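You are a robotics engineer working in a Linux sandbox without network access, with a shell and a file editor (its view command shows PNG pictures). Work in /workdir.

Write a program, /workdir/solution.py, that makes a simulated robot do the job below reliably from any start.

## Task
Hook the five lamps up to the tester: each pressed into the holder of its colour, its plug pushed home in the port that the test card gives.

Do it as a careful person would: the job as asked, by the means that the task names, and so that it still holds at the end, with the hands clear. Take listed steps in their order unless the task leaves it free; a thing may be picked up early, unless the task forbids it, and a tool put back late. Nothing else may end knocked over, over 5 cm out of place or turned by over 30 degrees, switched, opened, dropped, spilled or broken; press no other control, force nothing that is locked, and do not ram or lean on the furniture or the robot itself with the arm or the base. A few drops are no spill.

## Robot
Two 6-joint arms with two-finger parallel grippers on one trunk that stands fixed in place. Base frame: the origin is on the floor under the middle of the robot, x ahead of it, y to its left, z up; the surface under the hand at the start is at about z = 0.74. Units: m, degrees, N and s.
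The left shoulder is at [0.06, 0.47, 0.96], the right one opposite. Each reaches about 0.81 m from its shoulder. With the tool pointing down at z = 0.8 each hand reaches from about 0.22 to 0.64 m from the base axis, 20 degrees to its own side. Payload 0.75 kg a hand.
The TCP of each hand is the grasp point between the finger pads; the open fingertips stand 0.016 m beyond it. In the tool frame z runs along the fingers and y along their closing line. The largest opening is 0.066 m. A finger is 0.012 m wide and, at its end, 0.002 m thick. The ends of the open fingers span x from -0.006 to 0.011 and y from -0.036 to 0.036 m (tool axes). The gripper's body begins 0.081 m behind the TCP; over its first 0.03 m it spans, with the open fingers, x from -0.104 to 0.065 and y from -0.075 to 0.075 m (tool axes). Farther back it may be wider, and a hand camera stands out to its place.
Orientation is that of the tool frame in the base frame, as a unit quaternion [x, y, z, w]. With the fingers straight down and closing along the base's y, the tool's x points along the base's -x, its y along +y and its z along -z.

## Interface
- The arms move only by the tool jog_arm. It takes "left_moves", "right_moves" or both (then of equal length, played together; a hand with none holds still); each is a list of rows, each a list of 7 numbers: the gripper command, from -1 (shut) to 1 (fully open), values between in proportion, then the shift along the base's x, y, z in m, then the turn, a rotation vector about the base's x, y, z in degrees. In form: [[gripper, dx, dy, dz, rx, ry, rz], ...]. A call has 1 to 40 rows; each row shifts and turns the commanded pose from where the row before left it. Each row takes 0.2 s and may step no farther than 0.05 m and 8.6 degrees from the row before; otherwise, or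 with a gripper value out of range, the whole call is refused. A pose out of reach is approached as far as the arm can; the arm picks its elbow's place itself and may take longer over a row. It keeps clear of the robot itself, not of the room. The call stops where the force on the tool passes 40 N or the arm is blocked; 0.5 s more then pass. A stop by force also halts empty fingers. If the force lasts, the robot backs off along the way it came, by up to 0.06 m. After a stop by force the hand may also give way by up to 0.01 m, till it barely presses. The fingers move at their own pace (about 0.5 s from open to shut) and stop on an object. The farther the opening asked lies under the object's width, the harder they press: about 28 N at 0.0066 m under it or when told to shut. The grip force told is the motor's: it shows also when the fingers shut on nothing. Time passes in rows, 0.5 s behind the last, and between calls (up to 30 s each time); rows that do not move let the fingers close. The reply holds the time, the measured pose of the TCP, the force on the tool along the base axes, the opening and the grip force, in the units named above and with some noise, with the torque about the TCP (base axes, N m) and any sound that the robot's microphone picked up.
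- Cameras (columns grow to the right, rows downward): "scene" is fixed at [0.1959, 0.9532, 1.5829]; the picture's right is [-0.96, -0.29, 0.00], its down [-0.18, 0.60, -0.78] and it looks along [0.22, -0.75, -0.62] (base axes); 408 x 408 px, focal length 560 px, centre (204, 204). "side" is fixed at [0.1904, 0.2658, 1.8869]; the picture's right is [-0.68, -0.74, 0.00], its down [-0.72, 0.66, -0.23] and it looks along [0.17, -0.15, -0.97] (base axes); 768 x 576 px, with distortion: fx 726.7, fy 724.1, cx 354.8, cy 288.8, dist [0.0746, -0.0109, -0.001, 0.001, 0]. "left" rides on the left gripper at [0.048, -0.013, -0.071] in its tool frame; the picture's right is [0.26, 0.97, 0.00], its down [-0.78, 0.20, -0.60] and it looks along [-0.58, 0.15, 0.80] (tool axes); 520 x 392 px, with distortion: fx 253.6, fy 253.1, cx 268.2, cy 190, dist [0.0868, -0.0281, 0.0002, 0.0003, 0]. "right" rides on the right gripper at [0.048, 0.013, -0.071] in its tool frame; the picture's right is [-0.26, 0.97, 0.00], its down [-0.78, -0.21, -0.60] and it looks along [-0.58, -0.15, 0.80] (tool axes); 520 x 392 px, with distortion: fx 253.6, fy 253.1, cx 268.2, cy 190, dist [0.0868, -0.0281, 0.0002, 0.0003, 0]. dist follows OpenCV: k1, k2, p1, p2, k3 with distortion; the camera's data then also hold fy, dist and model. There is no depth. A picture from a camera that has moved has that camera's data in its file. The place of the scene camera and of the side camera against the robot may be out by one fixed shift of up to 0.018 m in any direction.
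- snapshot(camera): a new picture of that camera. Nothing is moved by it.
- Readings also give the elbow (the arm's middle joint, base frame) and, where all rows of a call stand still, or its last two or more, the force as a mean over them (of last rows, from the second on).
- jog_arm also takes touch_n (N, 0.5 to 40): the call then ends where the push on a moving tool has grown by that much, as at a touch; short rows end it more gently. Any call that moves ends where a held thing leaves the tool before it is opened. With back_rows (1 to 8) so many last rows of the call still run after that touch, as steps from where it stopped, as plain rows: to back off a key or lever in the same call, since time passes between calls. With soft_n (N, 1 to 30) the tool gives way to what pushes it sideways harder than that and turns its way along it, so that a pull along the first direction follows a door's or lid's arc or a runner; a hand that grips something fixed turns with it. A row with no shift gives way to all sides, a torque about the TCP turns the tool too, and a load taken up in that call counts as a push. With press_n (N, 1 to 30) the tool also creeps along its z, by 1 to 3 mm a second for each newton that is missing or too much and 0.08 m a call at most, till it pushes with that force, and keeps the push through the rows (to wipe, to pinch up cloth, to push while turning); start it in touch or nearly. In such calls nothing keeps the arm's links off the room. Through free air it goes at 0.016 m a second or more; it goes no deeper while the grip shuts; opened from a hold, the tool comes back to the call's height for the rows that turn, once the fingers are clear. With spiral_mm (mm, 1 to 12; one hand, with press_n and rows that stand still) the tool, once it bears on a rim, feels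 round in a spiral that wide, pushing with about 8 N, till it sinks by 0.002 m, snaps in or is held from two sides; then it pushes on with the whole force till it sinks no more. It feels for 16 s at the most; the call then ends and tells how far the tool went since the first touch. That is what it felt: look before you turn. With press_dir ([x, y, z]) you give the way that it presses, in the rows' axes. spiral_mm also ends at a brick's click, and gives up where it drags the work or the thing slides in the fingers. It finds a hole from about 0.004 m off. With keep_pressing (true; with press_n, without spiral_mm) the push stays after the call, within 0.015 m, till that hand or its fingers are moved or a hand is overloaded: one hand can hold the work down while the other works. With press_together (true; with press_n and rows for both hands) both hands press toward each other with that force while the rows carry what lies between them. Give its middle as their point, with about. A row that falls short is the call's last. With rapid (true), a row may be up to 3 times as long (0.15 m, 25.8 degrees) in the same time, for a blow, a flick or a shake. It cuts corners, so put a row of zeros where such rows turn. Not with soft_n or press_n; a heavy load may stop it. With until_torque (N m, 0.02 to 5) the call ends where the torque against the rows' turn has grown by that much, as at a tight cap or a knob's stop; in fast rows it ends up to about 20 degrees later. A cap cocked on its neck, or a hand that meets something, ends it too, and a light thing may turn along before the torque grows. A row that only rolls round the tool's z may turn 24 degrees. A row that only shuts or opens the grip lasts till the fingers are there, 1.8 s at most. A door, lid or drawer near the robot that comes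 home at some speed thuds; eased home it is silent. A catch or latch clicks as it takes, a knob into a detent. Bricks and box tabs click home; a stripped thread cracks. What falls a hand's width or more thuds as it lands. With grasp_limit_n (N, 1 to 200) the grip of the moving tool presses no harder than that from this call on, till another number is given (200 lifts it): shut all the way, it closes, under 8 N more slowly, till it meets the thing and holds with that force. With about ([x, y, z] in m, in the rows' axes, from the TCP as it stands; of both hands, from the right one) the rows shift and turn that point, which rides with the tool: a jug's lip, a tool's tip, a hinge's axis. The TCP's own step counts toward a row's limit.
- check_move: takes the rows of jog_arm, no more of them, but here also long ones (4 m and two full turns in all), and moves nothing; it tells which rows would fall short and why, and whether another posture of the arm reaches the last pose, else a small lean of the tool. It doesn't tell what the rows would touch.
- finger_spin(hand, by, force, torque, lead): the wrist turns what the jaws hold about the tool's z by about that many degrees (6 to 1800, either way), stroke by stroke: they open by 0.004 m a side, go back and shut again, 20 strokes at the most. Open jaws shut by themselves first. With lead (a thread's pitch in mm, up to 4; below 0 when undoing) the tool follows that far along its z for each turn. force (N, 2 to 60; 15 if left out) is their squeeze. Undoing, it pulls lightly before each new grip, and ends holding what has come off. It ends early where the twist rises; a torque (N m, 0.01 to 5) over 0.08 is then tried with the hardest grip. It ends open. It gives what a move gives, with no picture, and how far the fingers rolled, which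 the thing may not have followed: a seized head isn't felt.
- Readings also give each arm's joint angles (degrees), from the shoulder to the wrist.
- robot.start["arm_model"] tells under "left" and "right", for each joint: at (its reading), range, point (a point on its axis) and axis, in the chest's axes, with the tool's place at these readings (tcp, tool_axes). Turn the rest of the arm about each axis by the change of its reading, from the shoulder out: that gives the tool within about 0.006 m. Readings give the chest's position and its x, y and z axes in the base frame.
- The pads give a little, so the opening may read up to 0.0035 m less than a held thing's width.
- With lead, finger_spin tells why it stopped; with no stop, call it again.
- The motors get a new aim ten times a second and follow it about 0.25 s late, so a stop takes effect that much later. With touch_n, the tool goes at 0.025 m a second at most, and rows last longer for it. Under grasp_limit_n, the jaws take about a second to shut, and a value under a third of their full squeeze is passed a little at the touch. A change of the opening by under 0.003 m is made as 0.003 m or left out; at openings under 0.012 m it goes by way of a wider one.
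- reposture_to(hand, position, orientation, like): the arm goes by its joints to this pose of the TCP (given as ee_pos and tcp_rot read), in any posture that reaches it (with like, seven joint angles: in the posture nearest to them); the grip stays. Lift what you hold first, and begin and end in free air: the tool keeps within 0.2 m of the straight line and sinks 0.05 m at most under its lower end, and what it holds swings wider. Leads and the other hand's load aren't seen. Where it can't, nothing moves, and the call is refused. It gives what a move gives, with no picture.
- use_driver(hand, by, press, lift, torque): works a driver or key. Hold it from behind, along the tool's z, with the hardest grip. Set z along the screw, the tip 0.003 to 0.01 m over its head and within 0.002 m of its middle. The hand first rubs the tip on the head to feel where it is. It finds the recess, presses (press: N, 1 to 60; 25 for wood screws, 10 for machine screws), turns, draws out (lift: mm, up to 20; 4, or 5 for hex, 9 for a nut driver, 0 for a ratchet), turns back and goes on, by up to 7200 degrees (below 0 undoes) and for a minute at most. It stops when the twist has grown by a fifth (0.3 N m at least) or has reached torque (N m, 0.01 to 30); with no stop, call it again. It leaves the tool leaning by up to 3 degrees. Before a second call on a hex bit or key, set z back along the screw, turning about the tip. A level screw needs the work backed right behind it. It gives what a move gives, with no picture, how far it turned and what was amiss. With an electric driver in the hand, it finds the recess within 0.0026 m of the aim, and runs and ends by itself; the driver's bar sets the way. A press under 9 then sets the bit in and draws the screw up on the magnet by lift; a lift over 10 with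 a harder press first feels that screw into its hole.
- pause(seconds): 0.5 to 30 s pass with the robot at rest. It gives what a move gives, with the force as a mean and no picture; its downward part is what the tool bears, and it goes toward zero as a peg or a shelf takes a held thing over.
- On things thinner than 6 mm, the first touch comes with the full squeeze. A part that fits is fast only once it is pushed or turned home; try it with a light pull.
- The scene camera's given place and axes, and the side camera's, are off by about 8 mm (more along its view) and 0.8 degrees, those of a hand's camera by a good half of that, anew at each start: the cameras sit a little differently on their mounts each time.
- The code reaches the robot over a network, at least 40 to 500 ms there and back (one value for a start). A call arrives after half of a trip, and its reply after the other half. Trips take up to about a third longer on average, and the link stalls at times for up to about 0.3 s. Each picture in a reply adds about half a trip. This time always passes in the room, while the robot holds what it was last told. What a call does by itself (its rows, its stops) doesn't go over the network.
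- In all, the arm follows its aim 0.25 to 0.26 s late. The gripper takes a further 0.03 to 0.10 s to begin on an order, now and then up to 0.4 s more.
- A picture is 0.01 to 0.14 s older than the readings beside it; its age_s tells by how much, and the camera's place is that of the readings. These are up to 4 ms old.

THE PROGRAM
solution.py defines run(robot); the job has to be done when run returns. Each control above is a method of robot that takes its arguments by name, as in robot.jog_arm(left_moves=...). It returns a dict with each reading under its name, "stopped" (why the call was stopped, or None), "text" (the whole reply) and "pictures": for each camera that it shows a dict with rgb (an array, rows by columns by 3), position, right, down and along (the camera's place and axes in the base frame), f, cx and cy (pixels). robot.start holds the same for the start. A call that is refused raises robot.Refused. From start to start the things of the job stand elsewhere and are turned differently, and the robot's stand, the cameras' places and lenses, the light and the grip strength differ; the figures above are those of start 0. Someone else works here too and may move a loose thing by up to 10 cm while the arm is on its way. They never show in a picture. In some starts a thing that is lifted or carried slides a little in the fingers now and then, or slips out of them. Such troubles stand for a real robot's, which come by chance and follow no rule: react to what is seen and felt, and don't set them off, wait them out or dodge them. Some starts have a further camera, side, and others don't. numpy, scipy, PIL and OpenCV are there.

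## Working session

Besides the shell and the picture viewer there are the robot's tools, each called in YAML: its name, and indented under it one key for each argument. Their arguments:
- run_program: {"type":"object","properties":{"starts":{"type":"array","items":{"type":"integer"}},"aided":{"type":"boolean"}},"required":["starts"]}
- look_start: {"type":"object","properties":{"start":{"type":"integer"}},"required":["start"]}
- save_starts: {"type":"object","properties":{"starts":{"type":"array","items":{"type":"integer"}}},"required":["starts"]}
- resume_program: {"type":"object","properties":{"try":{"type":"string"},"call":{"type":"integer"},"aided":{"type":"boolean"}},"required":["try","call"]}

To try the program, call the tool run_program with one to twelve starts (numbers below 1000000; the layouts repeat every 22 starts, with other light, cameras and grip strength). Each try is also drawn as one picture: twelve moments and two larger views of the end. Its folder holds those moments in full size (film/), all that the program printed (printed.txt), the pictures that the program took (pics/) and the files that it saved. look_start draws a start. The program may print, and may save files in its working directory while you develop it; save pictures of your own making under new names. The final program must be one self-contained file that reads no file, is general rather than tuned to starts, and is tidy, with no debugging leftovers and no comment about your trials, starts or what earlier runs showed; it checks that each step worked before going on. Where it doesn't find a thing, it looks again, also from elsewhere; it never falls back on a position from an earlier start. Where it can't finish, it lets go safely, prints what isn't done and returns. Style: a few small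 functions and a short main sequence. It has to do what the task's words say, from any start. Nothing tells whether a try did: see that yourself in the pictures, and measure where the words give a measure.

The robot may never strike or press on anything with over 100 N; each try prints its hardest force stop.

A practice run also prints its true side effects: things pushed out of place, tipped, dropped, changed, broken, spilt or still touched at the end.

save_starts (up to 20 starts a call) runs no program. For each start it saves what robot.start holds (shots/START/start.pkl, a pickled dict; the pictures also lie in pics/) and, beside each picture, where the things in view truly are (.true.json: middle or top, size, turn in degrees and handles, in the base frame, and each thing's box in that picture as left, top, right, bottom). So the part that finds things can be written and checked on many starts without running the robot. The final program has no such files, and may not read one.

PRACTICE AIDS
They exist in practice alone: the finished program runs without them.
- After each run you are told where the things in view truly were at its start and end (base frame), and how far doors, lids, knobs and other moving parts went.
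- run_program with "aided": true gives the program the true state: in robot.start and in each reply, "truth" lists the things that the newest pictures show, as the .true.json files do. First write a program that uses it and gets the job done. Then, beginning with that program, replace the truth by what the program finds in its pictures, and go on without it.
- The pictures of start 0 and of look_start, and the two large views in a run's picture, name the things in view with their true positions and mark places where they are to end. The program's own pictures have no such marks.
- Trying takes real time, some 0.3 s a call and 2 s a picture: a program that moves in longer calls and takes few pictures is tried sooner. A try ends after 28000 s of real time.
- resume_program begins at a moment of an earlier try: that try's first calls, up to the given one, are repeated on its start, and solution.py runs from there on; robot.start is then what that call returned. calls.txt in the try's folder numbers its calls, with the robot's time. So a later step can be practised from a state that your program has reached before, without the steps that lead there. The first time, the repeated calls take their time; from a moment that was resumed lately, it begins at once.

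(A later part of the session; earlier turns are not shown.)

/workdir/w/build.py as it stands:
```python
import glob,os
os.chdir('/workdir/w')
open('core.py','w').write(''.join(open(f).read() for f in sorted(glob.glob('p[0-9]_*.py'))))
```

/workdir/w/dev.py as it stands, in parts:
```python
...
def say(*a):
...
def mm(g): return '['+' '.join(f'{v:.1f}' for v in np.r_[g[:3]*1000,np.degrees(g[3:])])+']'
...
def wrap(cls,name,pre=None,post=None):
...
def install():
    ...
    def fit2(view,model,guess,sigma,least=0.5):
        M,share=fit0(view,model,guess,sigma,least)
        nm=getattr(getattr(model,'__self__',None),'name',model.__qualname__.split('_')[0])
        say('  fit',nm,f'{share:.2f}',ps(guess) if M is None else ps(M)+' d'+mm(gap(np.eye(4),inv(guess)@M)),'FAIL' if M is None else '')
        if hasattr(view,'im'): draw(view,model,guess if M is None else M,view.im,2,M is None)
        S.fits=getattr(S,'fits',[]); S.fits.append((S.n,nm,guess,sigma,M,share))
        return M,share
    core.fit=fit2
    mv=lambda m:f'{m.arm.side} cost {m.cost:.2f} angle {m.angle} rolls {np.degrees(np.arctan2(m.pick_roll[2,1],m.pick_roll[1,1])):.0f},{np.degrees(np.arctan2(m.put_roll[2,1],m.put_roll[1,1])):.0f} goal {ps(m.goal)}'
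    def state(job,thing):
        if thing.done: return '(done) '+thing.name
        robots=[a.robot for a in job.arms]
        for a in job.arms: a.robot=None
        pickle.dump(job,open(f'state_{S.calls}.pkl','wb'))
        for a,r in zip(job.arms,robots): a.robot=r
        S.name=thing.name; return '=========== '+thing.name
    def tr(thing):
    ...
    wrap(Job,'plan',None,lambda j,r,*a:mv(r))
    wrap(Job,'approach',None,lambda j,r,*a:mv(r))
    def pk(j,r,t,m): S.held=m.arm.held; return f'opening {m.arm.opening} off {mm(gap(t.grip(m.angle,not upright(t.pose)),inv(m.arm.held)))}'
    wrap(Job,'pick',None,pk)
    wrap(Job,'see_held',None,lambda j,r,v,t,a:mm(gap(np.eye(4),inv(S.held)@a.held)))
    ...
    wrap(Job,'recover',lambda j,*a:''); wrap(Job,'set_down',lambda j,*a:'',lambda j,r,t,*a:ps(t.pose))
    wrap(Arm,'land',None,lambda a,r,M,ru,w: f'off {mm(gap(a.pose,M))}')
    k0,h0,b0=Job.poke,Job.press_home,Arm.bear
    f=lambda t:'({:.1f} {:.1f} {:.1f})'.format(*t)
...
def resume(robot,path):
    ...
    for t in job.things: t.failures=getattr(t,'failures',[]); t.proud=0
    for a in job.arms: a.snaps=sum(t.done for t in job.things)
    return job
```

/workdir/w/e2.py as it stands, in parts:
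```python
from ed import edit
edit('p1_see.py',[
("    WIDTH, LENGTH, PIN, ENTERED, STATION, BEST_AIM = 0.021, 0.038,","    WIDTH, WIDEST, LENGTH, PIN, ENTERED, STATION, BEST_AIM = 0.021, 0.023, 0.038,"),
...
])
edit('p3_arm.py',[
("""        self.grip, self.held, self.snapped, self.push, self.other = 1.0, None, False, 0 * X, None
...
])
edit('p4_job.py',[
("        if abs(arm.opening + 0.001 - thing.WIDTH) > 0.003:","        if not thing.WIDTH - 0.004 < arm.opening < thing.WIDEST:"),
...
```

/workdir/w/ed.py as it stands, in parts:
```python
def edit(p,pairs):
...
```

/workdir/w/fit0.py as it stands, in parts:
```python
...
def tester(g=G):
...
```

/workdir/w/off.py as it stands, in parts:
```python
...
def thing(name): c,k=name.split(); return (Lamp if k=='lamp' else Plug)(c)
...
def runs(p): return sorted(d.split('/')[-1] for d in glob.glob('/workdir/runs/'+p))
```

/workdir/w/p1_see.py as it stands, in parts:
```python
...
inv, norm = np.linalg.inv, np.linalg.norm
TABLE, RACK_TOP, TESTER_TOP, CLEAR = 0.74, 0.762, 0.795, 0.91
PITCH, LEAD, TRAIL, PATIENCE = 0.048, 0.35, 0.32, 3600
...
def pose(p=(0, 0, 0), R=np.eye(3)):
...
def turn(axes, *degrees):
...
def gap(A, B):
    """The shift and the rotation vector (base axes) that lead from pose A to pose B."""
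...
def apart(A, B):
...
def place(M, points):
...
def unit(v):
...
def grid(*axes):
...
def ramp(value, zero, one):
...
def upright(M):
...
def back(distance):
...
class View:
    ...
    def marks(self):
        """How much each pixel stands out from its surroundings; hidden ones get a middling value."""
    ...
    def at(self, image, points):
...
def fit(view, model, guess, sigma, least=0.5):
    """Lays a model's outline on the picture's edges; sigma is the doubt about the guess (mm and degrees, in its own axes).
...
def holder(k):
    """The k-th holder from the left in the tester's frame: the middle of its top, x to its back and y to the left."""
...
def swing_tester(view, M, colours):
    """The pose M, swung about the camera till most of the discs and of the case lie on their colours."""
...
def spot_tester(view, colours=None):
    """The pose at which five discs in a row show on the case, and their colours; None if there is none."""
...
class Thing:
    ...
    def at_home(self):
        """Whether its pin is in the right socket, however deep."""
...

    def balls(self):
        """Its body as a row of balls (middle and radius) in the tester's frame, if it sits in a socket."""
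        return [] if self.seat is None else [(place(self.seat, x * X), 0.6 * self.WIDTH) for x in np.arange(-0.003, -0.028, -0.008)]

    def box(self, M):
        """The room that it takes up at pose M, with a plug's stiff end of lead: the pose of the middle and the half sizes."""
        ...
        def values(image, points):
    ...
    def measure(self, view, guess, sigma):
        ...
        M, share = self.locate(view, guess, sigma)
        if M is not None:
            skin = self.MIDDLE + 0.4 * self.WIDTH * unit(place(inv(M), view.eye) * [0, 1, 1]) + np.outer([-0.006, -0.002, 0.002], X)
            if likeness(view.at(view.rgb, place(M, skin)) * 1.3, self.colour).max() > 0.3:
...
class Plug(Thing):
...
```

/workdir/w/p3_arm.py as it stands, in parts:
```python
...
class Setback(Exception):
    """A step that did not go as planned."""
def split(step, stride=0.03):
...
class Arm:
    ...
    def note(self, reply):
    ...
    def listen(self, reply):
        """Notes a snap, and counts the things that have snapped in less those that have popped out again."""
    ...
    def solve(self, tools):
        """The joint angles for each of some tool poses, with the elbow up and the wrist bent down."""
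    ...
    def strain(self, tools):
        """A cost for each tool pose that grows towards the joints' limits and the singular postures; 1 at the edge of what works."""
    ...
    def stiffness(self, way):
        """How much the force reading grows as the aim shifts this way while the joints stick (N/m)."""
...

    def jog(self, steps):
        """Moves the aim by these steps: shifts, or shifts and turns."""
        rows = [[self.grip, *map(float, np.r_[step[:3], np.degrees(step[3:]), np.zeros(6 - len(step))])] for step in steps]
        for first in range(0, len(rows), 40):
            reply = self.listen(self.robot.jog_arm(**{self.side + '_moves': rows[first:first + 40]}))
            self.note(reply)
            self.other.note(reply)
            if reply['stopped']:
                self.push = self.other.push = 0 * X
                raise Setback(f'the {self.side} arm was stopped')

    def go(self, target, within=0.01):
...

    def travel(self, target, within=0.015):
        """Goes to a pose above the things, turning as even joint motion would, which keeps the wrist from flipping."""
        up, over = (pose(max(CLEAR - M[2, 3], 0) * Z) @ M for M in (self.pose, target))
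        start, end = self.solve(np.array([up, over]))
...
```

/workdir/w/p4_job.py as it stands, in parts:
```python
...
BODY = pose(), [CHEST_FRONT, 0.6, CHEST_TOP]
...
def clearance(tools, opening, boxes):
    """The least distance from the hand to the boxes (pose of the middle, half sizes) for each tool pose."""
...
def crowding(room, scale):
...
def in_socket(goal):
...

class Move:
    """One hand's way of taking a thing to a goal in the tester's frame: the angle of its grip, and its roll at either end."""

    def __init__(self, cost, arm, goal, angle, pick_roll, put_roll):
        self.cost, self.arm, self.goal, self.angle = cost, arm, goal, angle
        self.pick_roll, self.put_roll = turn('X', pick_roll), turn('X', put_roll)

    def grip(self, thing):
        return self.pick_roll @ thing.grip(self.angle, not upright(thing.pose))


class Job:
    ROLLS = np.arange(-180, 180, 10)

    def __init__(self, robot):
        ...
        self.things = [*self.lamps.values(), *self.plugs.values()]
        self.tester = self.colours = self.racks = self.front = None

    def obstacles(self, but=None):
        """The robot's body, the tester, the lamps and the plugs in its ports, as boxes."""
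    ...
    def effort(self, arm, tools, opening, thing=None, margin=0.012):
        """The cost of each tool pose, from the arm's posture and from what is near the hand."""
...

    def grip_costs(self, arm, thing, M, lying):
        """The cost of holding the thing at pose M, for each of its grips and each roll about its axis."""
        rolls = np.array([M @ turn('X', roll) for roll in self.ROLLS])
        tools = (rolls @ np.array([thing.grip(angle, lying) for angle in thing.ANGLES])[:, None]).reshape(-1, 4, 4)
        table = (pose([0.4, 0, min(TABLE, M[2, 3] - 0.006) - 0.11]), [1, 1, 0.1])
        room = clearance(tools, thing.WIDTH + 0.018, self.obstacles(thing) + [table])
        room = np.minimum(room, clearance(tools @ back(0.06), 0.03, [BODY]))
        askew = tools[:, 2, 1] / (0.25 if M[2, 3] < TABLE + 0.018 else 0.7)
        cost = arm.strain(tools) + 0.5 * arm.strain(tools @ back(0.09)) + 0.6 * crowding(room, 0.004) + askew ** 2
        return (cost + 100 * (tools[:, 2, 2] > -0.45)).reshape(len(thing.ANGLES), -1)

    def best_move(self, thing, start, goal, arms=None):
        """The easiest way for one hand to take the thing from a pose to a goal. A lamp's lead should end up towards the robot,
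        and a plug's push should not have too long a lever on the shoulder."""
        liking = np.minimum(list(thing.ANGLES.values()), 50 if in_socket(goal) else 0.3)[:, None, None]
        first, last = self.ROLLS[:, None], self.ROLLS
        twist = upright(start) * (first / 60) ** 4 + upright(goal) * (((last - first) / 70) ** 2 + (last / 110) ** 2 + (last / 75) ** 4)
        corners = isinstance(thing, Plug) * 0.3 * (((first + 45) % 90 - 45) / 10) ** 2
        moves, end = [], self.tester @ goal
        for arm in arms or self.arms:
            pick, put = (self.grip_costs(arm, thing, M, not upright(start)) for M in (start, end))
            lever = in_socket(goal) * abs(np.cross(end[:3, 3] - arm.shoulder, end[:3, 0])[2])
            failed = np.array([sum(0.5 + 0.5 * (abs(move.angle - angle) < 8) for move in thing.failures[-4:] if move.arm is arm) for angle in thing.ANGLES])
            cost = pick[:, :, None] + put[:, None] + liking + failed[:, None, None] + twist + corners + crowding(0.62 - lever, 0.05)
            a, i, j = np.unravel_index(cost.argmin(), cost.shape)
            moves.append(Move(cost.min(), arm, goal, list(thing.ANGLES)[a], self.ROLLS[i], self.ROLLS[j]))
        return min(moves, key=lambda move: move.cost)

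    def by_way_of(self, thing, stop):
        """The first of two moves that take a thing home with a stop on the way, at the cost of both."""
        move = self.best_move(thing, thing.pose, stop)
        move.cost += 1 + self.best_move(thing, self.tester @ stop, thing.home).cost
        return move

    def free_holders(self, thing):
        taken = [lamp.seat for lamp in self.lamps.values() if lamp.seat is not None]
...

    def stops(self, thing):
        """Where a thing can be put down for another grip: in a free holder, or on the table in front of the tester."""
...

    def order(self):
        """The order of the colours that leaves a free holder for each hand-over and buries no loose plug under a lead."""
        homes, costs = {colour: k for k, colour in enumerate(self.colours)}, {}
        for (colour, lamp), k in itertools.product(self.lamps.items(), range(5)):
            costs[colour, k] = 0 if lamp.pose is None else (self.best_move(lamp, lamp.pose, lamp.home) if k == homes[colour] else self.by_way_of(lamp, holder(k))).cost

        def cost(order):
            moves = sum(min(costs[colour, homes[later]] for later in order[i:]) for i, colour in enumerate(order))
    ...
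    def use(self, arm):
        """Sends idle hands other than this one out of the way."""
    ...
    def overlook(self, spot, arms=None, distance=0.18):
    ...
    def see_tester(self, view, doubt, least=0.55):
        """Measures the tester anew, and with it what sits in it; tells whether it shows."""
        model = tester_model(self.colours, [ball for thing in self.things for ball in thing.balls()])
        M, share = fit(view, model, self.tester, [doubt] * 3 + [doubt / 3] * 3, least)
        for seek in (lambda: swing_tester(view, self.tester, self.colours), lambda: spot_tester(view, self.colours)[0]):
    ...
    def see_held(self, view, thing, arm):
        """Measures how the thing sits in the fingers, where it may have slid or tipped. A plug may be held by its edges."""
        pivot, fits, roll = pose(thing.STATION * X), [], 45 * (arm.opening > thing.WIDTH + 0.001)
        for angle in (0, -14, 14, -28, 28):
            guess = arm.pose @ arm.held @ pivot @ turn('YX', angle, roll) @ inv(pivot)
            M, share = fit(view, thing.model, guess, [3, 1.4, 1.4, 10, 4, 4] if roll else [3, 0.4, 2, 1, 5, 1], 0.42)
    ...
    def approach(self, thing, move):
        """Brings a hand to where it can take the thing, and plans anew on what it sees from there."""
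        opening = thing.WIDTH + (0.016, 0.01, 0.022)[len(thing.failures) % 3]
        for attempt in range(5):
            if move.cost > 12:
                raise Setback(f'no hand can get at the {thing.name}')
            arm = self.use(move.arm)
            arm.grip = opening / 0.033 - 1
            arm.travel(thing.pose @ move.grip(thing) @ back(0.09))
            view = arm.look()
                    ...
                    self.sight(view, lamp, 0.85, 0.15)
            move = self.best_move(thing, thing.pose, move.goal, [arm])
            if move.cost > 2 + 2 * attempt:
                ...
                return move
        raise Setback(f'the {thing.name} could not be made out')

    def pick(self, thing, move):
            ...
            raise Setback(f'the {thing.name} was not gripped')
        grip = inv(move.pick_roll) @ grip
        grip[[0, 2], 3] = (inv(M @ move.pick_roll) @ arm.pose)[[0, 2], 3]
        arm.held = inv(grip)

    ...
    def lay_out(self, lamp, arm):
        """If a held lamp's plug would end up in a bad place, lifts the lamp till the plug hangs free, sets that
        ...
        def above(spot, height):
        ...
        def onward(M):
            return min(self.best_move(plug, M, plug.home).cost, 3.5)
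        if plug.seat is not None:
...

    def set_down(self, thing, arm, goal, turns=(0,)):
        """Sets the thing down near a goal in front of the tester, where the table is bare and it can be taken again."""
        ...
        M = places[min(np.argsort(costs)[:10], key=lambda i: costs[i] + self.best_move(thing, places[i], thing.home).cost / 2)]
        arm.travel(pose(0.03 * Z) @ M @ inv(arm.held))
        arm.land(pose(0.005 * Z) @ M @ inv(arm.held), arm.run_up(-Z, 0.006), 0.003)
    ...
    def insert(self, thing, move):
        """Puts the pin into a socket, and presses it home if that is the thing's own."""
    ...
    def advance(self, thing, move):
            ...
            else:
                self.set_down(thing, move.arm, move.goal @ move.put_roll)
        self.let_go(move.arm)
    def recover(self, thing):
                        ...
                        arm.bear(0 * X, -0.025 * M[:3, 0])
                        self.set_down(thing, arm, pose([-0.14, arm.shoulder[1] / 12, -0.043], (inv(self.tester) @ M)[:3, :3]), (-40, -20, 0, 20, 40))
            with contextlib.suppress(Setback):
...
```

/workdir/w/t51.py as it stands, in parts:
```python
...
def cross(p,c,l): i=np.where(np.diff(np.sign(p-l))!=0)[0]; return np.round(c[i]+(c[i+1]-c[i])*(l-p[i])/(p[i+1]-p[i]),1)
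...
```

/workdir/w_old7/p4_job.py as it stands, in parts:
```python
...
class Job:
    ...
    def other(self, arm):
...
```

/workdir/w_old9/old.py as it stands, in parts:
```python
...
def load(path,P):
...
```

```bash
cd /workdir/w && mkdir -p ../w_old11 && cp p*.py dev.py ../w_old11/ && cat > e3.py <<'EOF'
from ed import edit
edit('p3_arm.py',[
('''            reply = self.listen(self.robot.jog_arm(**{self.side + '_moves': rows[first:first + 40]}))
            self.note(reply)
            self.other.note(reply)
            if reply['stopped']:
                self.push = self.other.push = 0 * X
                raise Setback(f'the {self.side} arm was stopped')
''','''            self.command(self.robot.jog_arm, **{self.side + '_moves': rows[first:first + 40]})
'''),
('''    def jog(self, steps):
''','''    def command(self, control, **arguments):
        try:
            reply = self.listen(control(**arguments))
        except self.robot.Refused as refusal:
            raise Setback(f'a move of the {self.side} arm was refused') from refusal
        self.note(reply)
        self.other.note(reply)
        if reply['stopped']:
            self.push = self.other.push = 0 * X
            raise Setback(f'the {self.side} arm was stopped')

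    def jog(self, steps):
'''),
('''    def travel(self, target, within=0.015):
        """Goes to a pose above the things, turning as even joint motion would, which keeps the wrist from flipping."""
''','''    def swing_to(self, target):
        """The largest turn of a joint between its present angle and that for the target (degrees)."""
        return np.degrees(abs(self.solve(target[None])[0] - self.joints)).max()

    def unwind(self, target):
        """Brings a wrist that has flipped over back into its usual posture, high above the target."""
        high = pose(max(CLEAR + 0.07 - target[2, 3], 0) * Z) @ target
        self.jog(split(max(CLEAR + 0.07 - self.pose[2, 3], 0) * Z))
        self.command(self.robot.reposture_to, hand=self.side, position=high[:3, 3].tolist(), orientation=Rotation.from_matrix(high[:3, :3]).as_quat().tolist(),
                     like=np.insert(np.degrees(self.solve(high[None])[0]), 2, 0).tolist())

    def travel(self, target, within=0.015):
        """Goes to a pose above the things, turning as even joint motion would, which keeps the wrist from flipping."""
        if self.joints[4] < 0:
            with contextlib.suppress(Setback):
                self.unwind(target)
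'''),
])
edit('p4_job.py',[
(('class Move:','class Job:'),'''class Move:
    """One hand's way of taking a thing to a goal in the tester's frame: the angle of its grip, its roll at either end,
    and the skew by which the closing fingers turn a thing that lies."""

    def __init__(self, cost, arm, goal, angle, skew, pick_roll, put_roll):
        self.cost, self.arm, self.goal, self.angle, self.skew = cost, arm, goal, angle, skew
        self.pick_roll, self.put_roll = turn('X', pick_roll), turn('X', put_roll)

    def grip(self, thing):
        return thing.swivel('Z', self.skew) @ self.pick_roll @ thing.grip(self.angle, not upright(thing.pose))


'''),
(('    def grip_costs(','    def by_way_of('),'''    def grip_costs(self, arm, thing, M, lying):
        """The cost of holding the thing at pose M, or a little farther from the shoulder, for each of its grips and each roll about its axis."""
        tools = M @ np.array([turn('X', roll) for roll in self.ROLLS]) @ np.array([thing.grip(angle, lying) for angle in thing.ANGLES])[:, None]
        costs = (tools[..., 2, 1] / (0.25 if M[2, 3] < TABLE + 0.018 else 0.7)) ** 2 + 100 * (tools[..., 2, 2] > -0.45)
        costs[costs > 6] = 100
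        tools, outward = tools[costs < 100], pose(0.012 * unit((M[:3, 3] - arm.shoulder) * [1, 1, 0]))
        table = (pose([0.4, 0, min(TABLE, M[2, 3] - 0.006) - 0.11]), [1, 1, 0.1])
        booked = [thing.box(self.tester @ seat) for seat in self.booked if apart(self.tester @ seat, M) > 0.01]
        room = np.minimum(clearance(tools, thing.WIDTH + 0.018, self.obstacles(thing) + booked + [table]), clearance(tools @ back(0.06), 0.03, [BODY]))
        costs[costs < 100] += arm.strain(outward @ tools) + 0.5 * arm.strain(tools @ back(0.09)) + 0.6 * crowding(room, 0.004)
        return costs

    def best_move(self, thing, start, goal, arms=None):
        """The easiest way for one hand to take the thing from a pose to a goal. A lamp's lead should end up towards the robot,
        a plug's push should not have too long a lever on the shoulder, and a lamp that fell among other things is taken from straight above."""
        angles, end, moves = np.array(list(thing.ANGLES)), self.tester @ goal, []
        loose = not upright(start) and start[2, 3] < TABLE + 0.03 and (thing.seat is None or start is not thing.pose)
        liking = np.minimum(list(thing.ANGLES.values()), 50 if in_socket(goal) else 0.3)
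        if loose and isinstance(thing, Lamp):
            liking += 7 * min(self.cramped(start), 1) ** 2 * abs(np.sin(np.radians(angles)))
        first, last = self.ROLLS[:, None], self.ROLLS
        twist = upright(start) * (first / 60) ** 4 + upright(goal) * (((last - first) / 70) ** 2 + (last / 110) ** 2 + (last / 75) ** 4)
        corners = isinstance(thing, Plug) * 0.3 * (((first + 45) % 90 - 45) / 10) ** 2
        for arm in arms or self.arms:
            lever = in_socket(goal) * abs(np.cross(end[:3, 3] - arm.shoulder, end[:3, 0])[2])
            failed = sum(0.5 + 0.5 * (abs(move.angle - angles) < 8) for move in thing.failures[-4:] if move.arm is arm)
            put = self.grip_costs(arm, thing, end, not upright(start)) + (liking + failed)[:, None] + crowding(0.62 - lever, 0.05)
            for skew in (0, -13, 13, -26, 26) if loose else (0,):
                pick = self.grip_costs(arm, thing, start @ thing.swivel('Z', skew), not upright(start)) + (skew / 45) ** 2
                cost = pick[:, :, None] + put[:, None] + twist + corners
                a, i, j = np.unravel_index(cost.argmin(), cost.shape)
                moves.append(Move(cost.min(), arm, goal, angles[a], skew, self.ROLLS[i], self.ROLLS[j]))
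        return min(moves, key=lambda move: move.cost)

'''),
('''        move.cost += 1 + self.best_move(thing, self.tester @ stop, thing.home).cost
''','''        move.cost += 1 + self.best_move(thing, self.tester @ stop, thing.home).cost
        if not in_socket(stop):
            move.cost += 0.5 + upright(thing.pose) + self.unfit(thing, self.tester @ stop)
'''),
(('    def stops(','    def order('),'''    def table_stops(self, thing):
        """The best places on the table to put a thing down for another grip."""
        spots = [pose([x, y, thing.WIDTH / 2 - 0.055]) for x, y in grid([-0.13, -0.18, -0.22], np.arange(-0.21, 0.22, 0.07)).reshape(-1, 2)]
        spots.sort(key=lambda spot: self.unfit(thing, self.tester @ spot) + 3 * abs((self.tester @ spot)[1, 3]))
        return [spot @ turn('Z', yaw) for spot in spots[:7] for yaw in (-50, 0, 50)]

    def plan(self, thing):
        moves = [self.best_move(thing, thing.pose, thing.home)]
        for stops, worth_it in ((self.free_holders, 2), (self.table_stops, 3 + upright(thing.pose))):
            if min(move.cost for move in moves) > worth_it and not thing.at_home():
                moves += [self.by_way_of(thing, stop) for stop in stops(thing)]
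        return min(moves, key=lambda move: move.cost)

    def covers(self, colour, M):
        """How likely the loop of this colour's lead, once it is hooked up, hangs over a loose thing at pose M."""
        if M is None:
            return 0.5
        x, y, _ = place(inv(self.tester) @ M, Plug.STATION * X)
        ends = sorted(things[colour].home[1, 3] for things in (self.lamps, self.plugs))
        return ramp(x, -0.23, -0.16) * ramp(abs(y - np.clip(y, *ends)), 0.09, 0.035)

    def cramped(self, M):
        """The cost of lying by the racks, or farther out than anything lay at first, where other things may stand or the table may end."""
        x, y, _ = M[:3, 3]
        room = [2 * (x - self.front), norm(self.racks - [x, y], axis=1).min() - 0.06, y + 0.025 - self.racks[:, 1].min(), self.racks[:, 1].max() + 0.025 - y]
        return crowding(np.array(room), 0.02).sum()

    def unfit(self, thing, M):
        """The cost of a loose thing lying at pose M: among the hooked-up leads, beyond its lead's reach, or cramped."""
        buried = max((self.covers(colour, M) for colour, plug in self.plugs.items() if plug.seat is not None), default=0)
        far = isinstance(thing, Plug) * crowding(LEAD - apart(self.tester @ self.lamps[thing.colour].home, M), 0.012)
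        return 4 * buried + far + self.cramped(M)

'''),
('''        homes, costs = {colour: k for k, colour in enumerate(self.colours)}, {}
''','''        homes, costs = {colour: k for k, colour in enumerate(self.colours)}, {}
        self.booked = [holder(k) for k in range(5)]
'''),
('''else self.by_way_of(lamp, holder(k))).cost
''','''else self.by_way_of(lamp, holder(k))).cost
        self.booked = []
'''),
('''        self.tester = self.colours = self.racks = self.front = None
''','''        self.tester = self.colours = self.racks = self.front = None
        self.booked = []
'''),
(('''        M, share = fit(view, model, self.tester, [doubt] * 3''','''        if M is not None:
            self.tester = M'''),'''
        def attempt(guess, doubt):
            M, share = fit(view, model, guess, [doubt] * 3 + [doubt / 3] * 3, least)
            return (M, share) if M is None or abs(M[2, 3] - TESTER_TOP) < 0.04 and M[2, 2] > 0.975 else (None, 0)
        M, share = attempt(self.tester, doubt)
        for seek in (lambda: swing_tester(view, self.tester, self.colours), lambda: spot_tester(view, self.colours)[0]):
            guess = seek() if share < 0.65 else None
            if guess is not None:
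                M, share = max((M, share), attempt(guess, 8.5), key=lambda item: item[1])
'''),
('''        pivot, fits, roll = pose(thing.STATION * X), [], 45 * (arm.opening > thing.WIDTH + 0.001)
''','''        fits, roll = [], 45 * (arm.opening > thing.WIDTH + 0.001)
'''),
("guess = arm.pose @ arm.held @ pivot @ turn('YX', angle, roll) @ inv(pivot)","guess = arm.pose @ arm.held @ thing.swivel('YX', angle, roll)"),
(('''        opening = thing.WIDTH + (0.016, 0.01''','''            arm.travel(thing.pose @ move.grip'''),'''        for attempt in range(5):
            if move.cost > 12:
                raise Setback(f'no hand can get at the {thing.name}')
            arm = self.use(move.arm)
            arm.grip = (thing.WIDTH + (0.016, 0.01, 0.022)[len(thing.failures) % 3] + abs(move.skew) / 5000) / 0.033 - 1
'''),
(('''            move = self.best_move(thing, thing.pose, move.goal, [arm])''','''        raise Setback(f'the {thing.name} could not be made out')'''),'''            if attempt < 3:
                move = self.best_move(thing, thing.pose, move.goal, [arm])
                move = self.plan(thing) if move.cost > 2.5 + 2 * attempt else move
            lookout = thing.pose @ move.grip(thing) @ back(0.09)
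            if move.arm is arm and apart(arm.pose, lookout) < 0.045 + 0.01 * attempt and arm.swing_to(lookout) < 35:
                return move
'''),
('''        grip = inv(move.pick_roll) @ grip
        grip[[0, 2], 3] = (inv(M @ move.pick_roll) @ arm.pose)[[0, 2], 3]
''','''        aligned = thing.swivel('Z', move.skew) @ move.pick_roll
        grip = inv(aligned) @ grip
        grip[[0, 2], 3] = (inv(M @ aligned) @ arm.pose)[[0, 2], 3]
'''),
(('    def set_down(','        arm.travel(pose(0.03 * Z) @ M @ inv(arm.held))'),'''    def set_down(self, thing, arm, stops):
        """Lays the thing down near the best of some stops, where the table is bare and it can be taken again."""
        def best(places, costs=0):
            costs += self.effort(arm, places @ inv(arm.held), arm.opening, thing, 0.005) + [self.unfit(thing, M) for M in places]
            return places[min(np.argsort(costs)[:10], key=lambda i: costs[i] + self.best_move(thing, places[i], thing.home).cost / 2)]
        stop = inv(self.tester) @ best(self.tester @ stops @ turn('X', 180 * (arm.held[2, 2] > 0)))
        view = self.overlook(place(self.tester, stop[:3, 3]), [arm], 0.15)
        self.see_tester(view, 9)
        shifts = grid(np.arange(-0.04, 0.041, 0.02), np.arange(-0.06, 0.061, 0.02), [0]).reshape(-1, 3)
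        places = np.array([self.tester @ pose(shift) @ stop for shift in shifts])
        around = grid(*2 * [np.linspace(-0.027, 0.027, 19)], [0]).reshape(-1, 3)
        M = best(places, 6 * view.at(view.marks(), (places @ pose(thing.MIDDLE))[:, None, :3, 3] + around).mean(1) + norm(shifts, axis=1) / 0.15)
'''),
("self.set_down(thing, move.arm, move.goal @ move.put_roll)","self.set_down(thing, move.arm, [move.goal])"),
("self.set_down(thing, arm, pose([-0.14, arm.shoulder[1] / 12, -0.043], (inv(self.tester) @ M)[:3, :3]), (-40, -20, 0, 20, 40))","self.set_down(thing, arm, self.table_stops(thing))"),
("return min(self.best_move(plug, M, plug.home).cost, 3.5)","return np.mean([min(self.best_move(plug, M @ plug.swivel('Z', yaw), plug.home).cost, 5) for yaw in (-20, 20)])"),
])
edit('p1_see.py',[
('''    def balls(self):
''','''    def swivel(self, axes, *degrees):
        """A turn about the place where the fingers hold it."""
        return pose(self.STATION * X) @ turn(axes, *degrees) @ pose(-self.STATION * X)

    def balls(self):
'''),
])
edit('dev.py',[
("angle {m.angle} rolls","angle {m.angle} skew {getattr(m,\"skew\",0)} rolls"),
("    wrap(Arm,'land',None,lambda a,r,M,ru,w: f'off {mm(gap(a.pose,M))}')\n","""    land0,step0=Arm.land,Arm.step
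    def land(a,M,ru,w):
        tr=[f'({gap(a.pose,M)[2]*1000:.1f} {a.force[2]:.0f}N)']
        def step(b,*x):
            try: step0(b,*x)
            finally: tr.append(f'({gap(a.pose,M)[2]*1000:.1f} {a.force[2]:.0f}N)')
        Arm.step=step
        try: return land0(a,M,ru,w)
        finally: Arm.step=step0; say(f'land -> off {mm(gap(a.pose,M))} z{M[2,3]*1000:.0f} w{w*1000:.1f} k{a.stiffness(Z)/1000:.1f}',*tr)
    Arm.land=land; wrap(Arm,'unwind',lambda a,M:np.degrees(a.joints).round(),lambda a,r,M:str(np.degrees(a.joints).round()))
"""),
("    for a in job.arms: a.snaps=","    job.booked=[]\n    for a in job.arms: a.snaps="),
])
EOF
python3 e3.py && python3 build.py && python3 lint.py && cat > t83.py <<'EOF'
from off import *
for run in runs(sys.argv[1]):
    S=sorted(glob.glob(f'/workdir/runs/{run}/state_*.pkl'),key=lambda f:int(f.split('_')[-1][:-4]))
    if not S: continue
    job=pickle.load(open(S[0],'rb')); job.booked=[]; t0=time.time(); order=job.order(); out=f'{run[9:]} L{int(run[9:])%22} {time.time()-t0:.0f}s: '
    nm=lambda m:f"{m.arm.side[0].upper()}{m.cost:.1f}/{m.angle}"+(f's{m.skew}' if m.skew else '')+('>tab' if not in_socket(m.goal) else f'>{3-round(m.goal[1,3]/.048)}')
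    for col in order:
        lamp,plug=job.lamps[col],job.plugs[col]; out+=col[0]+' '
        if lamp.pose is None: continue
        for i in range(3):
            m=job.plan(lamp); out+=nm(m)+' '
            if m.goal is lamp.home:
                H=[]; m.arm.travel=lambda p,*a:H.append(p); job.lay_out(lamp,m.arm)
            lamp.pose=job.tester@m.goal; lamp.seat=m.goal if in_socket(m.goal) else None
            if m.goal is lamp.home: break
        out+=f"{'*' if H else ''}({plug.pose[0,3]*100:.0f},{plug.pose[1,3]*100:.0f})u{job.unfit(plug,plug.pose):.1f} "+nm(job.plan(plug))+'; '; plug.seat=plug.home; plug.pose=job.tester@plug.home
    print(out,f'{time.time()-t0:.0f}s',flush=True)
EOF
(python3 t83.py '039_start1[35]*' > o1.txt 2>&1 &  python3 t83.py '039_start14*' > o2.txt 2>&1; wait); cat o1.txt o2.txt
```

```text
finger_model unused {'eye'}
read_digits unused {'middle'}
unknown attrs set()
never used set()
1408 lines, longest 190
136 L4 6s: w L3.2/135>1 R0.6/115>3 (27,8)u0.2 R1.1/30s-13>5; g L3.2/135>1 R0.6/115>5 (31,1)u0.1 R0.7/25>4; o L1.5/135>1 *(28,-3)u0.0 R0.9/25s-13>3; r R0.7/115>2 *(35,-39)u0.4 R0.8/25s13>1; b R0.9/115>4 *(28,4)u0.1 R0.8/30s-13>2;  35s
137 L5 6s: o L0.5/115>1 (32,-2)u0.0 L1.1/25s13>3; r R1.0/125>2 *(28,-9)u0.0 L1.6/30s26>1; w L0.9/130>3 *(39,25)u0.1 L1.5/25s-13>5; g L1.6/135>5 *(36,21)u0.3 L1.2/25s-26>4; b R0.5/115>4 *(29,-20)u0.0 R2.7/20s-26>2;  31s
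139 L7 6s: r R2.1/140>2 *(30,5)u0.0 L0.9/25s13>1; o L0.6/115>1 *(31,30)u0.1 L1.9/25s-26>3; w L1.1/130>3 *(33,30)u0.2 L2.0/25s-26>5; b R0.9/125>4 *(31,-21)u0.1 R3.4/25s-26>2; g L2.7/140>5 *(37,22)u1.0 L1.5/25s-26>4;  38s
151 L19 6s: o L0.8/120>1 (32,-4)u0.0 L1.2/30>3; r R1.5/135>2 *(26,5)u0.2 L1.0/25s13>1; b R0.7/115>4 (26,-23)u0.2 R1.9/30s26>2; g L3.5/135>3 R1.0/125>5 (26,9)u0.3 R1.1/30s-13>4; w L1.6/135>3 *(26,4)u0.2 R1.1/30s-26>5;  33s
152 L20 6s: r R0.7/115>2 (34,-17)u0.0 R0.8/30s13>1; w L3.1/135>1 R0.7/120>3 *(39,-43)u0.3 R0.6/25s13>5; g L3.2/135>1 R0.8/120>5 *(35,-44)u0.2 R0.8/25s13>4; o L1.4/130>1 *(26,8)u0.3 R1.3/30s-26>3; b R0.8/110>4 *(41,-42)u0.2 R0.6/25s13>2;  34s
140 L8 6s: r R0.7/115>2 (30,-13)u0.0 R0.9/30s13>1; g L3.0/120>1 R0.9/125>5 *(28,-14)u0.0 R0.5/25>4; o L1.0/120>1 *(26,13)u0.2 R2.3/30s-26>3; w L3.5/130>3 (25,12)u0.6 R1.4/30s-13>5; b R0.6/115>4 *(38,-33)u0.1 R1.2/20s13>2;  35s
141 L9 6s: o L1.3/125>1 (38,3)u0.0 L1.4/30>3; r R1.7/135>2 *(29,4)u0.1 L1.5/25s26>1; b R0.8/115>4 *(28,-1)u0.2 R1.7/25s-13>2; g L4.7/145>3 R1.1/130>5 *(29,-3)u0.1 R0.8/30s-13>4; w L2.6/145>3 *(28,-0)u0.2 R1.0/25s-13>5;  37s
142 L10 6s: r R0.7/115>2 (34,-24)u0.0 R0.7/30>1; g L3.7/140>1 R0.7/120>5 *(27,-17)u0.2 R0.6/25>4; w L3.5/140>1 R0.6/120>3 *(35,-39)u0.1 R0.9/25s13>5; o L2.4/135>1 *(27,8)u0.3 R1.2/30s-26>3; b R0.6/115>4 (31,-34)u0.0 R0.7/25s13>2;  33s
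144 L12 6s: r R0.9/120>2 (48,-17)u0.0 R0.9/25s-13>1; b R0.6/115>4 (40,-26)u0.0 R0.7/25s13>2; w L6.6/150>1 R1.0/120>3 *(32,-14)u0.1 R0.8/25s-13>5; g L7.3/145>1 R1.0/120>5 *(31,-10)u0.2 R0.6/25>4; o L4.5/150>1 *(31,-1)u0.2 R1.2/20s-13>3;  48s
145 L13 6s: o L0.6/115>1 (34,-4)u0.0 L1.0/25>3; g L1.8/135>5 *(39,20)u0.3 L1.3/25s-26>4; b R0.7/115>4 (27,-26)u0.2 R1.5/25s13>2; r R1.2/130>2 *(27,-23)u0.2 R3.7/25s26>1; w L0.9/125>3 *(41,24)u0.2 L1.7/25s-13>5;  35s
146 L14 6s: o L0.5/115>1 (40,5)u0.0 L0.9/25>3; w L1.0/115>3 *(41,36)u0.2 L0.9/25s-13>5; g L1.4/135>5 *(44,28)u0.3 L1.0/25s-13>4; r R3.9/135>4 L1.0/125>2 *(38,40)u0.3 L0.7/25s-13>1; b R1.9/135>4 *(33,-11)u0.1 L2.6/30s26>2;  33s
```

```bash
cd /workdir; ls; cat solution.py; wc -l w/p*.py w/core.py w/dev.py; cat w/dev.py
```

```text
pics
runs
shots
solution.py
start0
w
w_old10
w_old11
w_old5
w_old6
w_old7
w_old8
w_old9
import sys; sys.path.insert(0,'/workdir/w')
import dev
def run(robot): dev.main(robot)
   493 w/p1_see.py
    73 w/p2_card.py
   194 w/p3_arm.py
   647 w/p4_job.py
  1407 w/core.py
   147 w/dev.py
  2961 total
"""dev harness: logs steps, saves looks with overlays and resumable states"""
import sys, os, pickle, time, traceback, builtins
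sys.path.insert(0,'/workdir/w')
import core
from core import *
np.set_printoptions(precision=3,suppress=True,linewidth=200)
class Abort(BaseException): pass
MAXSET,MAXCALLS=12,850
class S: sets=0; calls=0; t=0.0; depth=0; n=0; truth={}; view=None; LOG=None; last=None
def say(*a):
    if S.LOG is None: S.LOG=open('log.txt','w')
    print(f'{S.calls:4d} {S.t:5.0f} '+' '*S.depth+' '.join(map(str,a)),file=S.LOG,flush=True)
def mm(g): return '['+' '.join(f'{v:.1f}' for v in np.r_[g[:3]*1000,np.degrees(g[3:])])+']'
def ps(M): return 'None' if M is None else f'({M[0,3]*1000:.0f},{M[1,3]*1000:.0f},{M[2,3]*1000:.0f} h{heading(M[:3,0]):.0f} e{np.degrees(np.arcsin(np.clip(M[2,0],-1,1))):.0f})'
def draw(view,model,M,im,z=1,bad=False):
    E,uv,n,seen=outline(view,model,M); off,st=nearest_edges(view,uv,n,E[:,9:],2)
    for p,s,o,t in zip(uv,seen,off,st):
        if s: cv2.circle(im,tuple(np.clip((p+.5)*z-.5,-99,9999).round().astype(int).tolist()),1,(255,0,255) if bad else (0,255,0) if abs(o)<1.2 and t>5 else (0,0,255),-1)
class Spy:
    def __init__(s,r): s.r=r; s.start=r.start; s.Refused=r.Refused
    def __getattr__(s,k):
        f=getattr(s.r,k)
        def g(**kw):
            if S.sets>MAXSET or S.calls>MAXCALLS: raise Abort
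            r=f(**kw); S.calls+=1; S.t=r.get('time',S.t); S.last=r
            if k=='snapshot': S.truth={t['name']:t for t in r.get('truth',[])}; S.pic=r['pictures'][kw['camera']]
            extra=[l for l in r['text'].split('\n') if not l.startswith(('left_','right_','chest','time','left j','right j','stops so far'))] if k!='snapshot' else []
            if extra: say('   >',' | '.join(extra)[:260])
            return r
        return g
def wrap(cls,name,pre=None,post=None):
    f=getattr(cls,name)
    def g(self,*a,**k):
        if pre: say(name,pre(self,*a,**k))
        S.depth+=1
        try: r=f(self,*a,**k)
        except Setback as e:
            if not hasattr(e,'told'): say('!! SETBACK',e,*([S.last['left_opening'],S.last['right_opening']] if 'gripped' in str(e) else [])); e.told=1; S.sets+=1
            raise
        finally: S.depth-=1
        if post:
            t=post(self,r,*a,**k)
            if t: say(name,'->',t)
        return r
    setattr(cls,name,g)
def flush():
    if S.view is not None: cv2.imwrite(f'looks/{S.n:03d}.jpg',S.view.im,[1,92])
def install():
    os.makedirs('looks',exist_ok=True); core.print=lambda *a:say('PRINT',*a)
    look=Arm.look
    def look2(self):
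        flush(); S.n+=1; S.view=None; v=look(self); S.view=v
        v.im=cv2.resize((255*(np.clip(S.pic['rgb']/255.*v.rgb.mean()/S.pic['rgb'].mean(),0,1))**.8).astype(np.uint8)[...,::-1],None,fx=2,fy=2,interpolation=cv2.INTER_CUBIC)
        pickle.dump(dict(pic=S.pic,camera=v.camera,tool=self.pose,opening=self.opening,truth=S.truth,side=self.side),open(f'looks/{S.n:03d}.pkl','wb'))
        say(f'#{S.n} look',self.side,(self.pose[:3,3]*1000).round(),np.degrees(self.joints).round()); return v
    Arm.look=look2
    fit0=core.fit
    def fit2(view,model,guess,sigma,least=0.5):
        M,share=fit0(view,model,guess,sigma,least)
        nm=getattr(getattr(model,'__self__',None),'name',model.__qualname__.split('_')[0])
        say('  fit',nm,f'{share:.2f}',ps(guess) if M is None else ps(M)+' d'+mm(gap(np.eye(4),inv(guess)@M)),'FAIL' if M is None else '')
        if hasattr(view,'im'): draw(view,model,guess if M is None else M,view.im,2,M is None)
        S.fits=getattr(S,'fits',[]); S.fits.append((S.n,nm,guess,sigma,M,share))
        return M,share
    core.fit=fit2
    mv=lambda m:f'{m.arm.side} cost {m.cost:.2f} angle {m.angle} skew {getattr(m,"skew",0)} rolls {np.degrees(np.arctan2(m.pick_roll[2,1],m.pick_roll[1,1])):.0f},{np.degrees(np.arctan2(m.put_roll[2,1],m.put_roll[1,1])):.0f} goal {ps(m.goal)}'
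    def state(job,thing):
        if thing.done: return '(done) '+thing.name
        robots=[a.robot for a in job.arms]
        for a in job.arms: a.robot=None
        pickle.dump(job,open(f'state_{S.calls}.pkl','wb'))
        for a,r in zip(job.arms,robots): a.robot=r
        S.name=thing.name; return '=========== '+thing.name
    def tr(thing):
        t=S.truth.get(thing.colour+(' plate lamp' if isinstance(thing,Lamp) else ' lamp plug')); T=S.truth.get('lamp tester')
        if not t: return ''
        s=f" true {t['centre']} tilt {t.get('tilt')}"
        if T: s+=f" rel {(place(inv(pose(T['centre'])@turn('Z',(T['yaw']+180)%180-90)),t['centre'])*1000).round()}"
        return s
    wrap(Job,'mount',state)
    wrap(Job,'find_tester',lambda j,*a:'',lambda j,r,*a:ps(j.tester)+str(j.colours))
    wrap(Job,'read_card',lambda j:'',lambda j,r:str({k:int(v) for k,v in r.items()}))
    wrap(Job,'survey',lambda j:'',lambda j,r:' '.join(t.name[0]+t.name[-4]+ps(t.pose) for t in j.things))
    wrap(Job,'order',None,lambda j,r,*a:str(r))
    wrap(Job,'find',lambda j,t:t.name,lambda j,r,t:(ps(t.pose) if r else 'NOT FOUND')+tr(t))
    wrap(Job,'plan',None,lambda j,r,*a:mv(r))
    wrap(Job,'approach',None,lambda j,r,*a:mv(r))
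    def pk(j,r,t,m): S.held=m.arm.held; return f'opening {m.arm.opening} off {mm(gap(t.grip(m.angle,not upright(t.pose)),inv(m.arm.held)))}'
    wrap(Job,'pick',None,pk)
    wrap(Job,'see_held',None,lambda j,r,v,t,a:mm(gap(np.eye(4),inv(S.held)@a.held)))
    wrap(Job,'see_seated',None,lambda j,r,v,t:f'{t.name} {r and mm(gap(np.eye(4),inv(j.tester@t.seat)@t.pose))} {tr(t)}')
    wrap(Job,'check',lambda j:'',lambda j,r:str([t.name for t in j.things if not t.done]))
    wrap(Job,'recover',lambda j,*a:''); wrap(Job,'set_down',lambda j,*a:'',lambda j,r,t,*a:ps(t.pose))
    land0,step0=Arm.land,Arm.step
    def land(a,M,ru,w):
        tr=[f'({gap(a.pose,M)[2]*1000:.1f} {a.force[2]:.0f}N)']
        def step(b,*x):
            try: step0(b,*x)
            finally: tr.append(f'({gap(a.pose,M)[2]*1000:.1f} {a.force[2]:.0f}N)')
        Arm.step=step
        try: return land0(a,M,ru,w)
        finally: Arm.step=step0; say(f'land -> off {mm(gap(a.pose,M))} z{M[2,3]*1000:.0f} w{w*1000:.1f} k{a.stiffness(Z)/1000:.1f}',*tr)
    Arm.land=land; wrap(Arm,'unwind',lambda a,M:np.degrees(a.joints).round(),lambda a,r,M:str(np.degrees(a.joints).round()))
    k0,h0,b0=Job.poke,Job.press_home,Arm.bear
    f=lambda t:'({:.1f} {:.1f} {:.1f})'.format(*t)
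    def poke(job,t,m):
        a=m.arm; K=job.tester@m.goal; t0=tip(t,a,K)*1000; q=np.degrees(a.joints).round(); slip=gap(np.eye(4),inv(S.held)@a.held)
        r=k0(job,t,m); t1=tip(t,a,K)*1000
        S.pokes=getattr(S,'pokes',[]); S.pokes.append((S.calls,S.n,t.name,a.side,t0,t1,r,q))
        say('poke','in' if r else 'MISS',f(t0),f(t1),f'q{q[1]:.0f},{q[2]:.0f} slip {slip[0]*1000:.0f},{np.degrees(slip[4]):.0f}'); return r
    def press(job,t,a):
        K=job.tester@t.home; tr=[tip(t,a,K)*1000]; top=[0]; F=[]
        def bear(b,*x):
            try: b0(b,*x)
            finally:
                if b is a: tr.append(tip(t,a,K)*1000); F.append(norm(a.force)); top[0]=max(top[0],norm(x[0]))
                else: say('brace',x[0][2],'F',b.force,'at',(place(inv(job.tester),b.pose[:3,3])*1000).round(),np.degrees(b.joints).round())
        Arm.bear=bear
        try: h0(job,t,a)
        finally: Arm.bear=b0
        say('push','SNAP' if a.snapped else 'FAIL',f'{top[0]:.1f}N',' '.join(f'{t[0]:.1f}' for t in tr[:-1]),f(tr[-2]) if len(tr)>1 else '','F',np.round(F[:-1]).astype(int))
    Job.poke,Job.press_home=poke,press
    l0=Job.lay_out
    def lay(j,t,a):
        c=S.calls; l0(j,t,a)
        say('laid' if S.calls>c else 'left',ps(j.plugs[t.colour].pose))
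    Job.lay_out=lay
    r0=Job.reconsider
    def rec(j,t,m):
        g,r=m.goal,m.put_roll; r0(j,t,m)
        if g is not m.goal or abs(r-m.put_roll).max()>.01: say('reconsider',mv(m))
    Job.reconsider=rec
    wrap(Job,'line_up'); wrap(Job,'insert'); wrap(Job,'advance')
    wrap(Job,'hold_down',lambda j,a,y:f'{a.side} y {y*1000:.0f}')
def main(robot,body=None):
    install(); t=time.process_time()
    try: (body or core.run)(Spy(robot))
    except Abort: say('ABORT')
    except Exception: say(traceback.format_exc()); print(traceback.format_exc()[-600:])
    flush(); pickle.dump(getattr(S,'fits',[]),open('fits.pkl','wb')); pickle.dump(getattr(S,'pokes',[]),open('pokes.pkl','wb')); say('cpu',round(time.process_time()-t))
def resume(robot,path):
    job=pickle.load(open('/workdir/runs/'+path,'rb')); r=robot.pause(seconds=0.5)
    for a,b in zip(job.arms,job.arms[::-1]): a.robot=robot; a.note(r); a.other=b
    for t in job.things: t.failures=getattr(t,'failures',[]); t.proud=0
    job.booked=[]
    for a in job.arms: a.snaps=sum(t.done for t in job.things)
    return job
```

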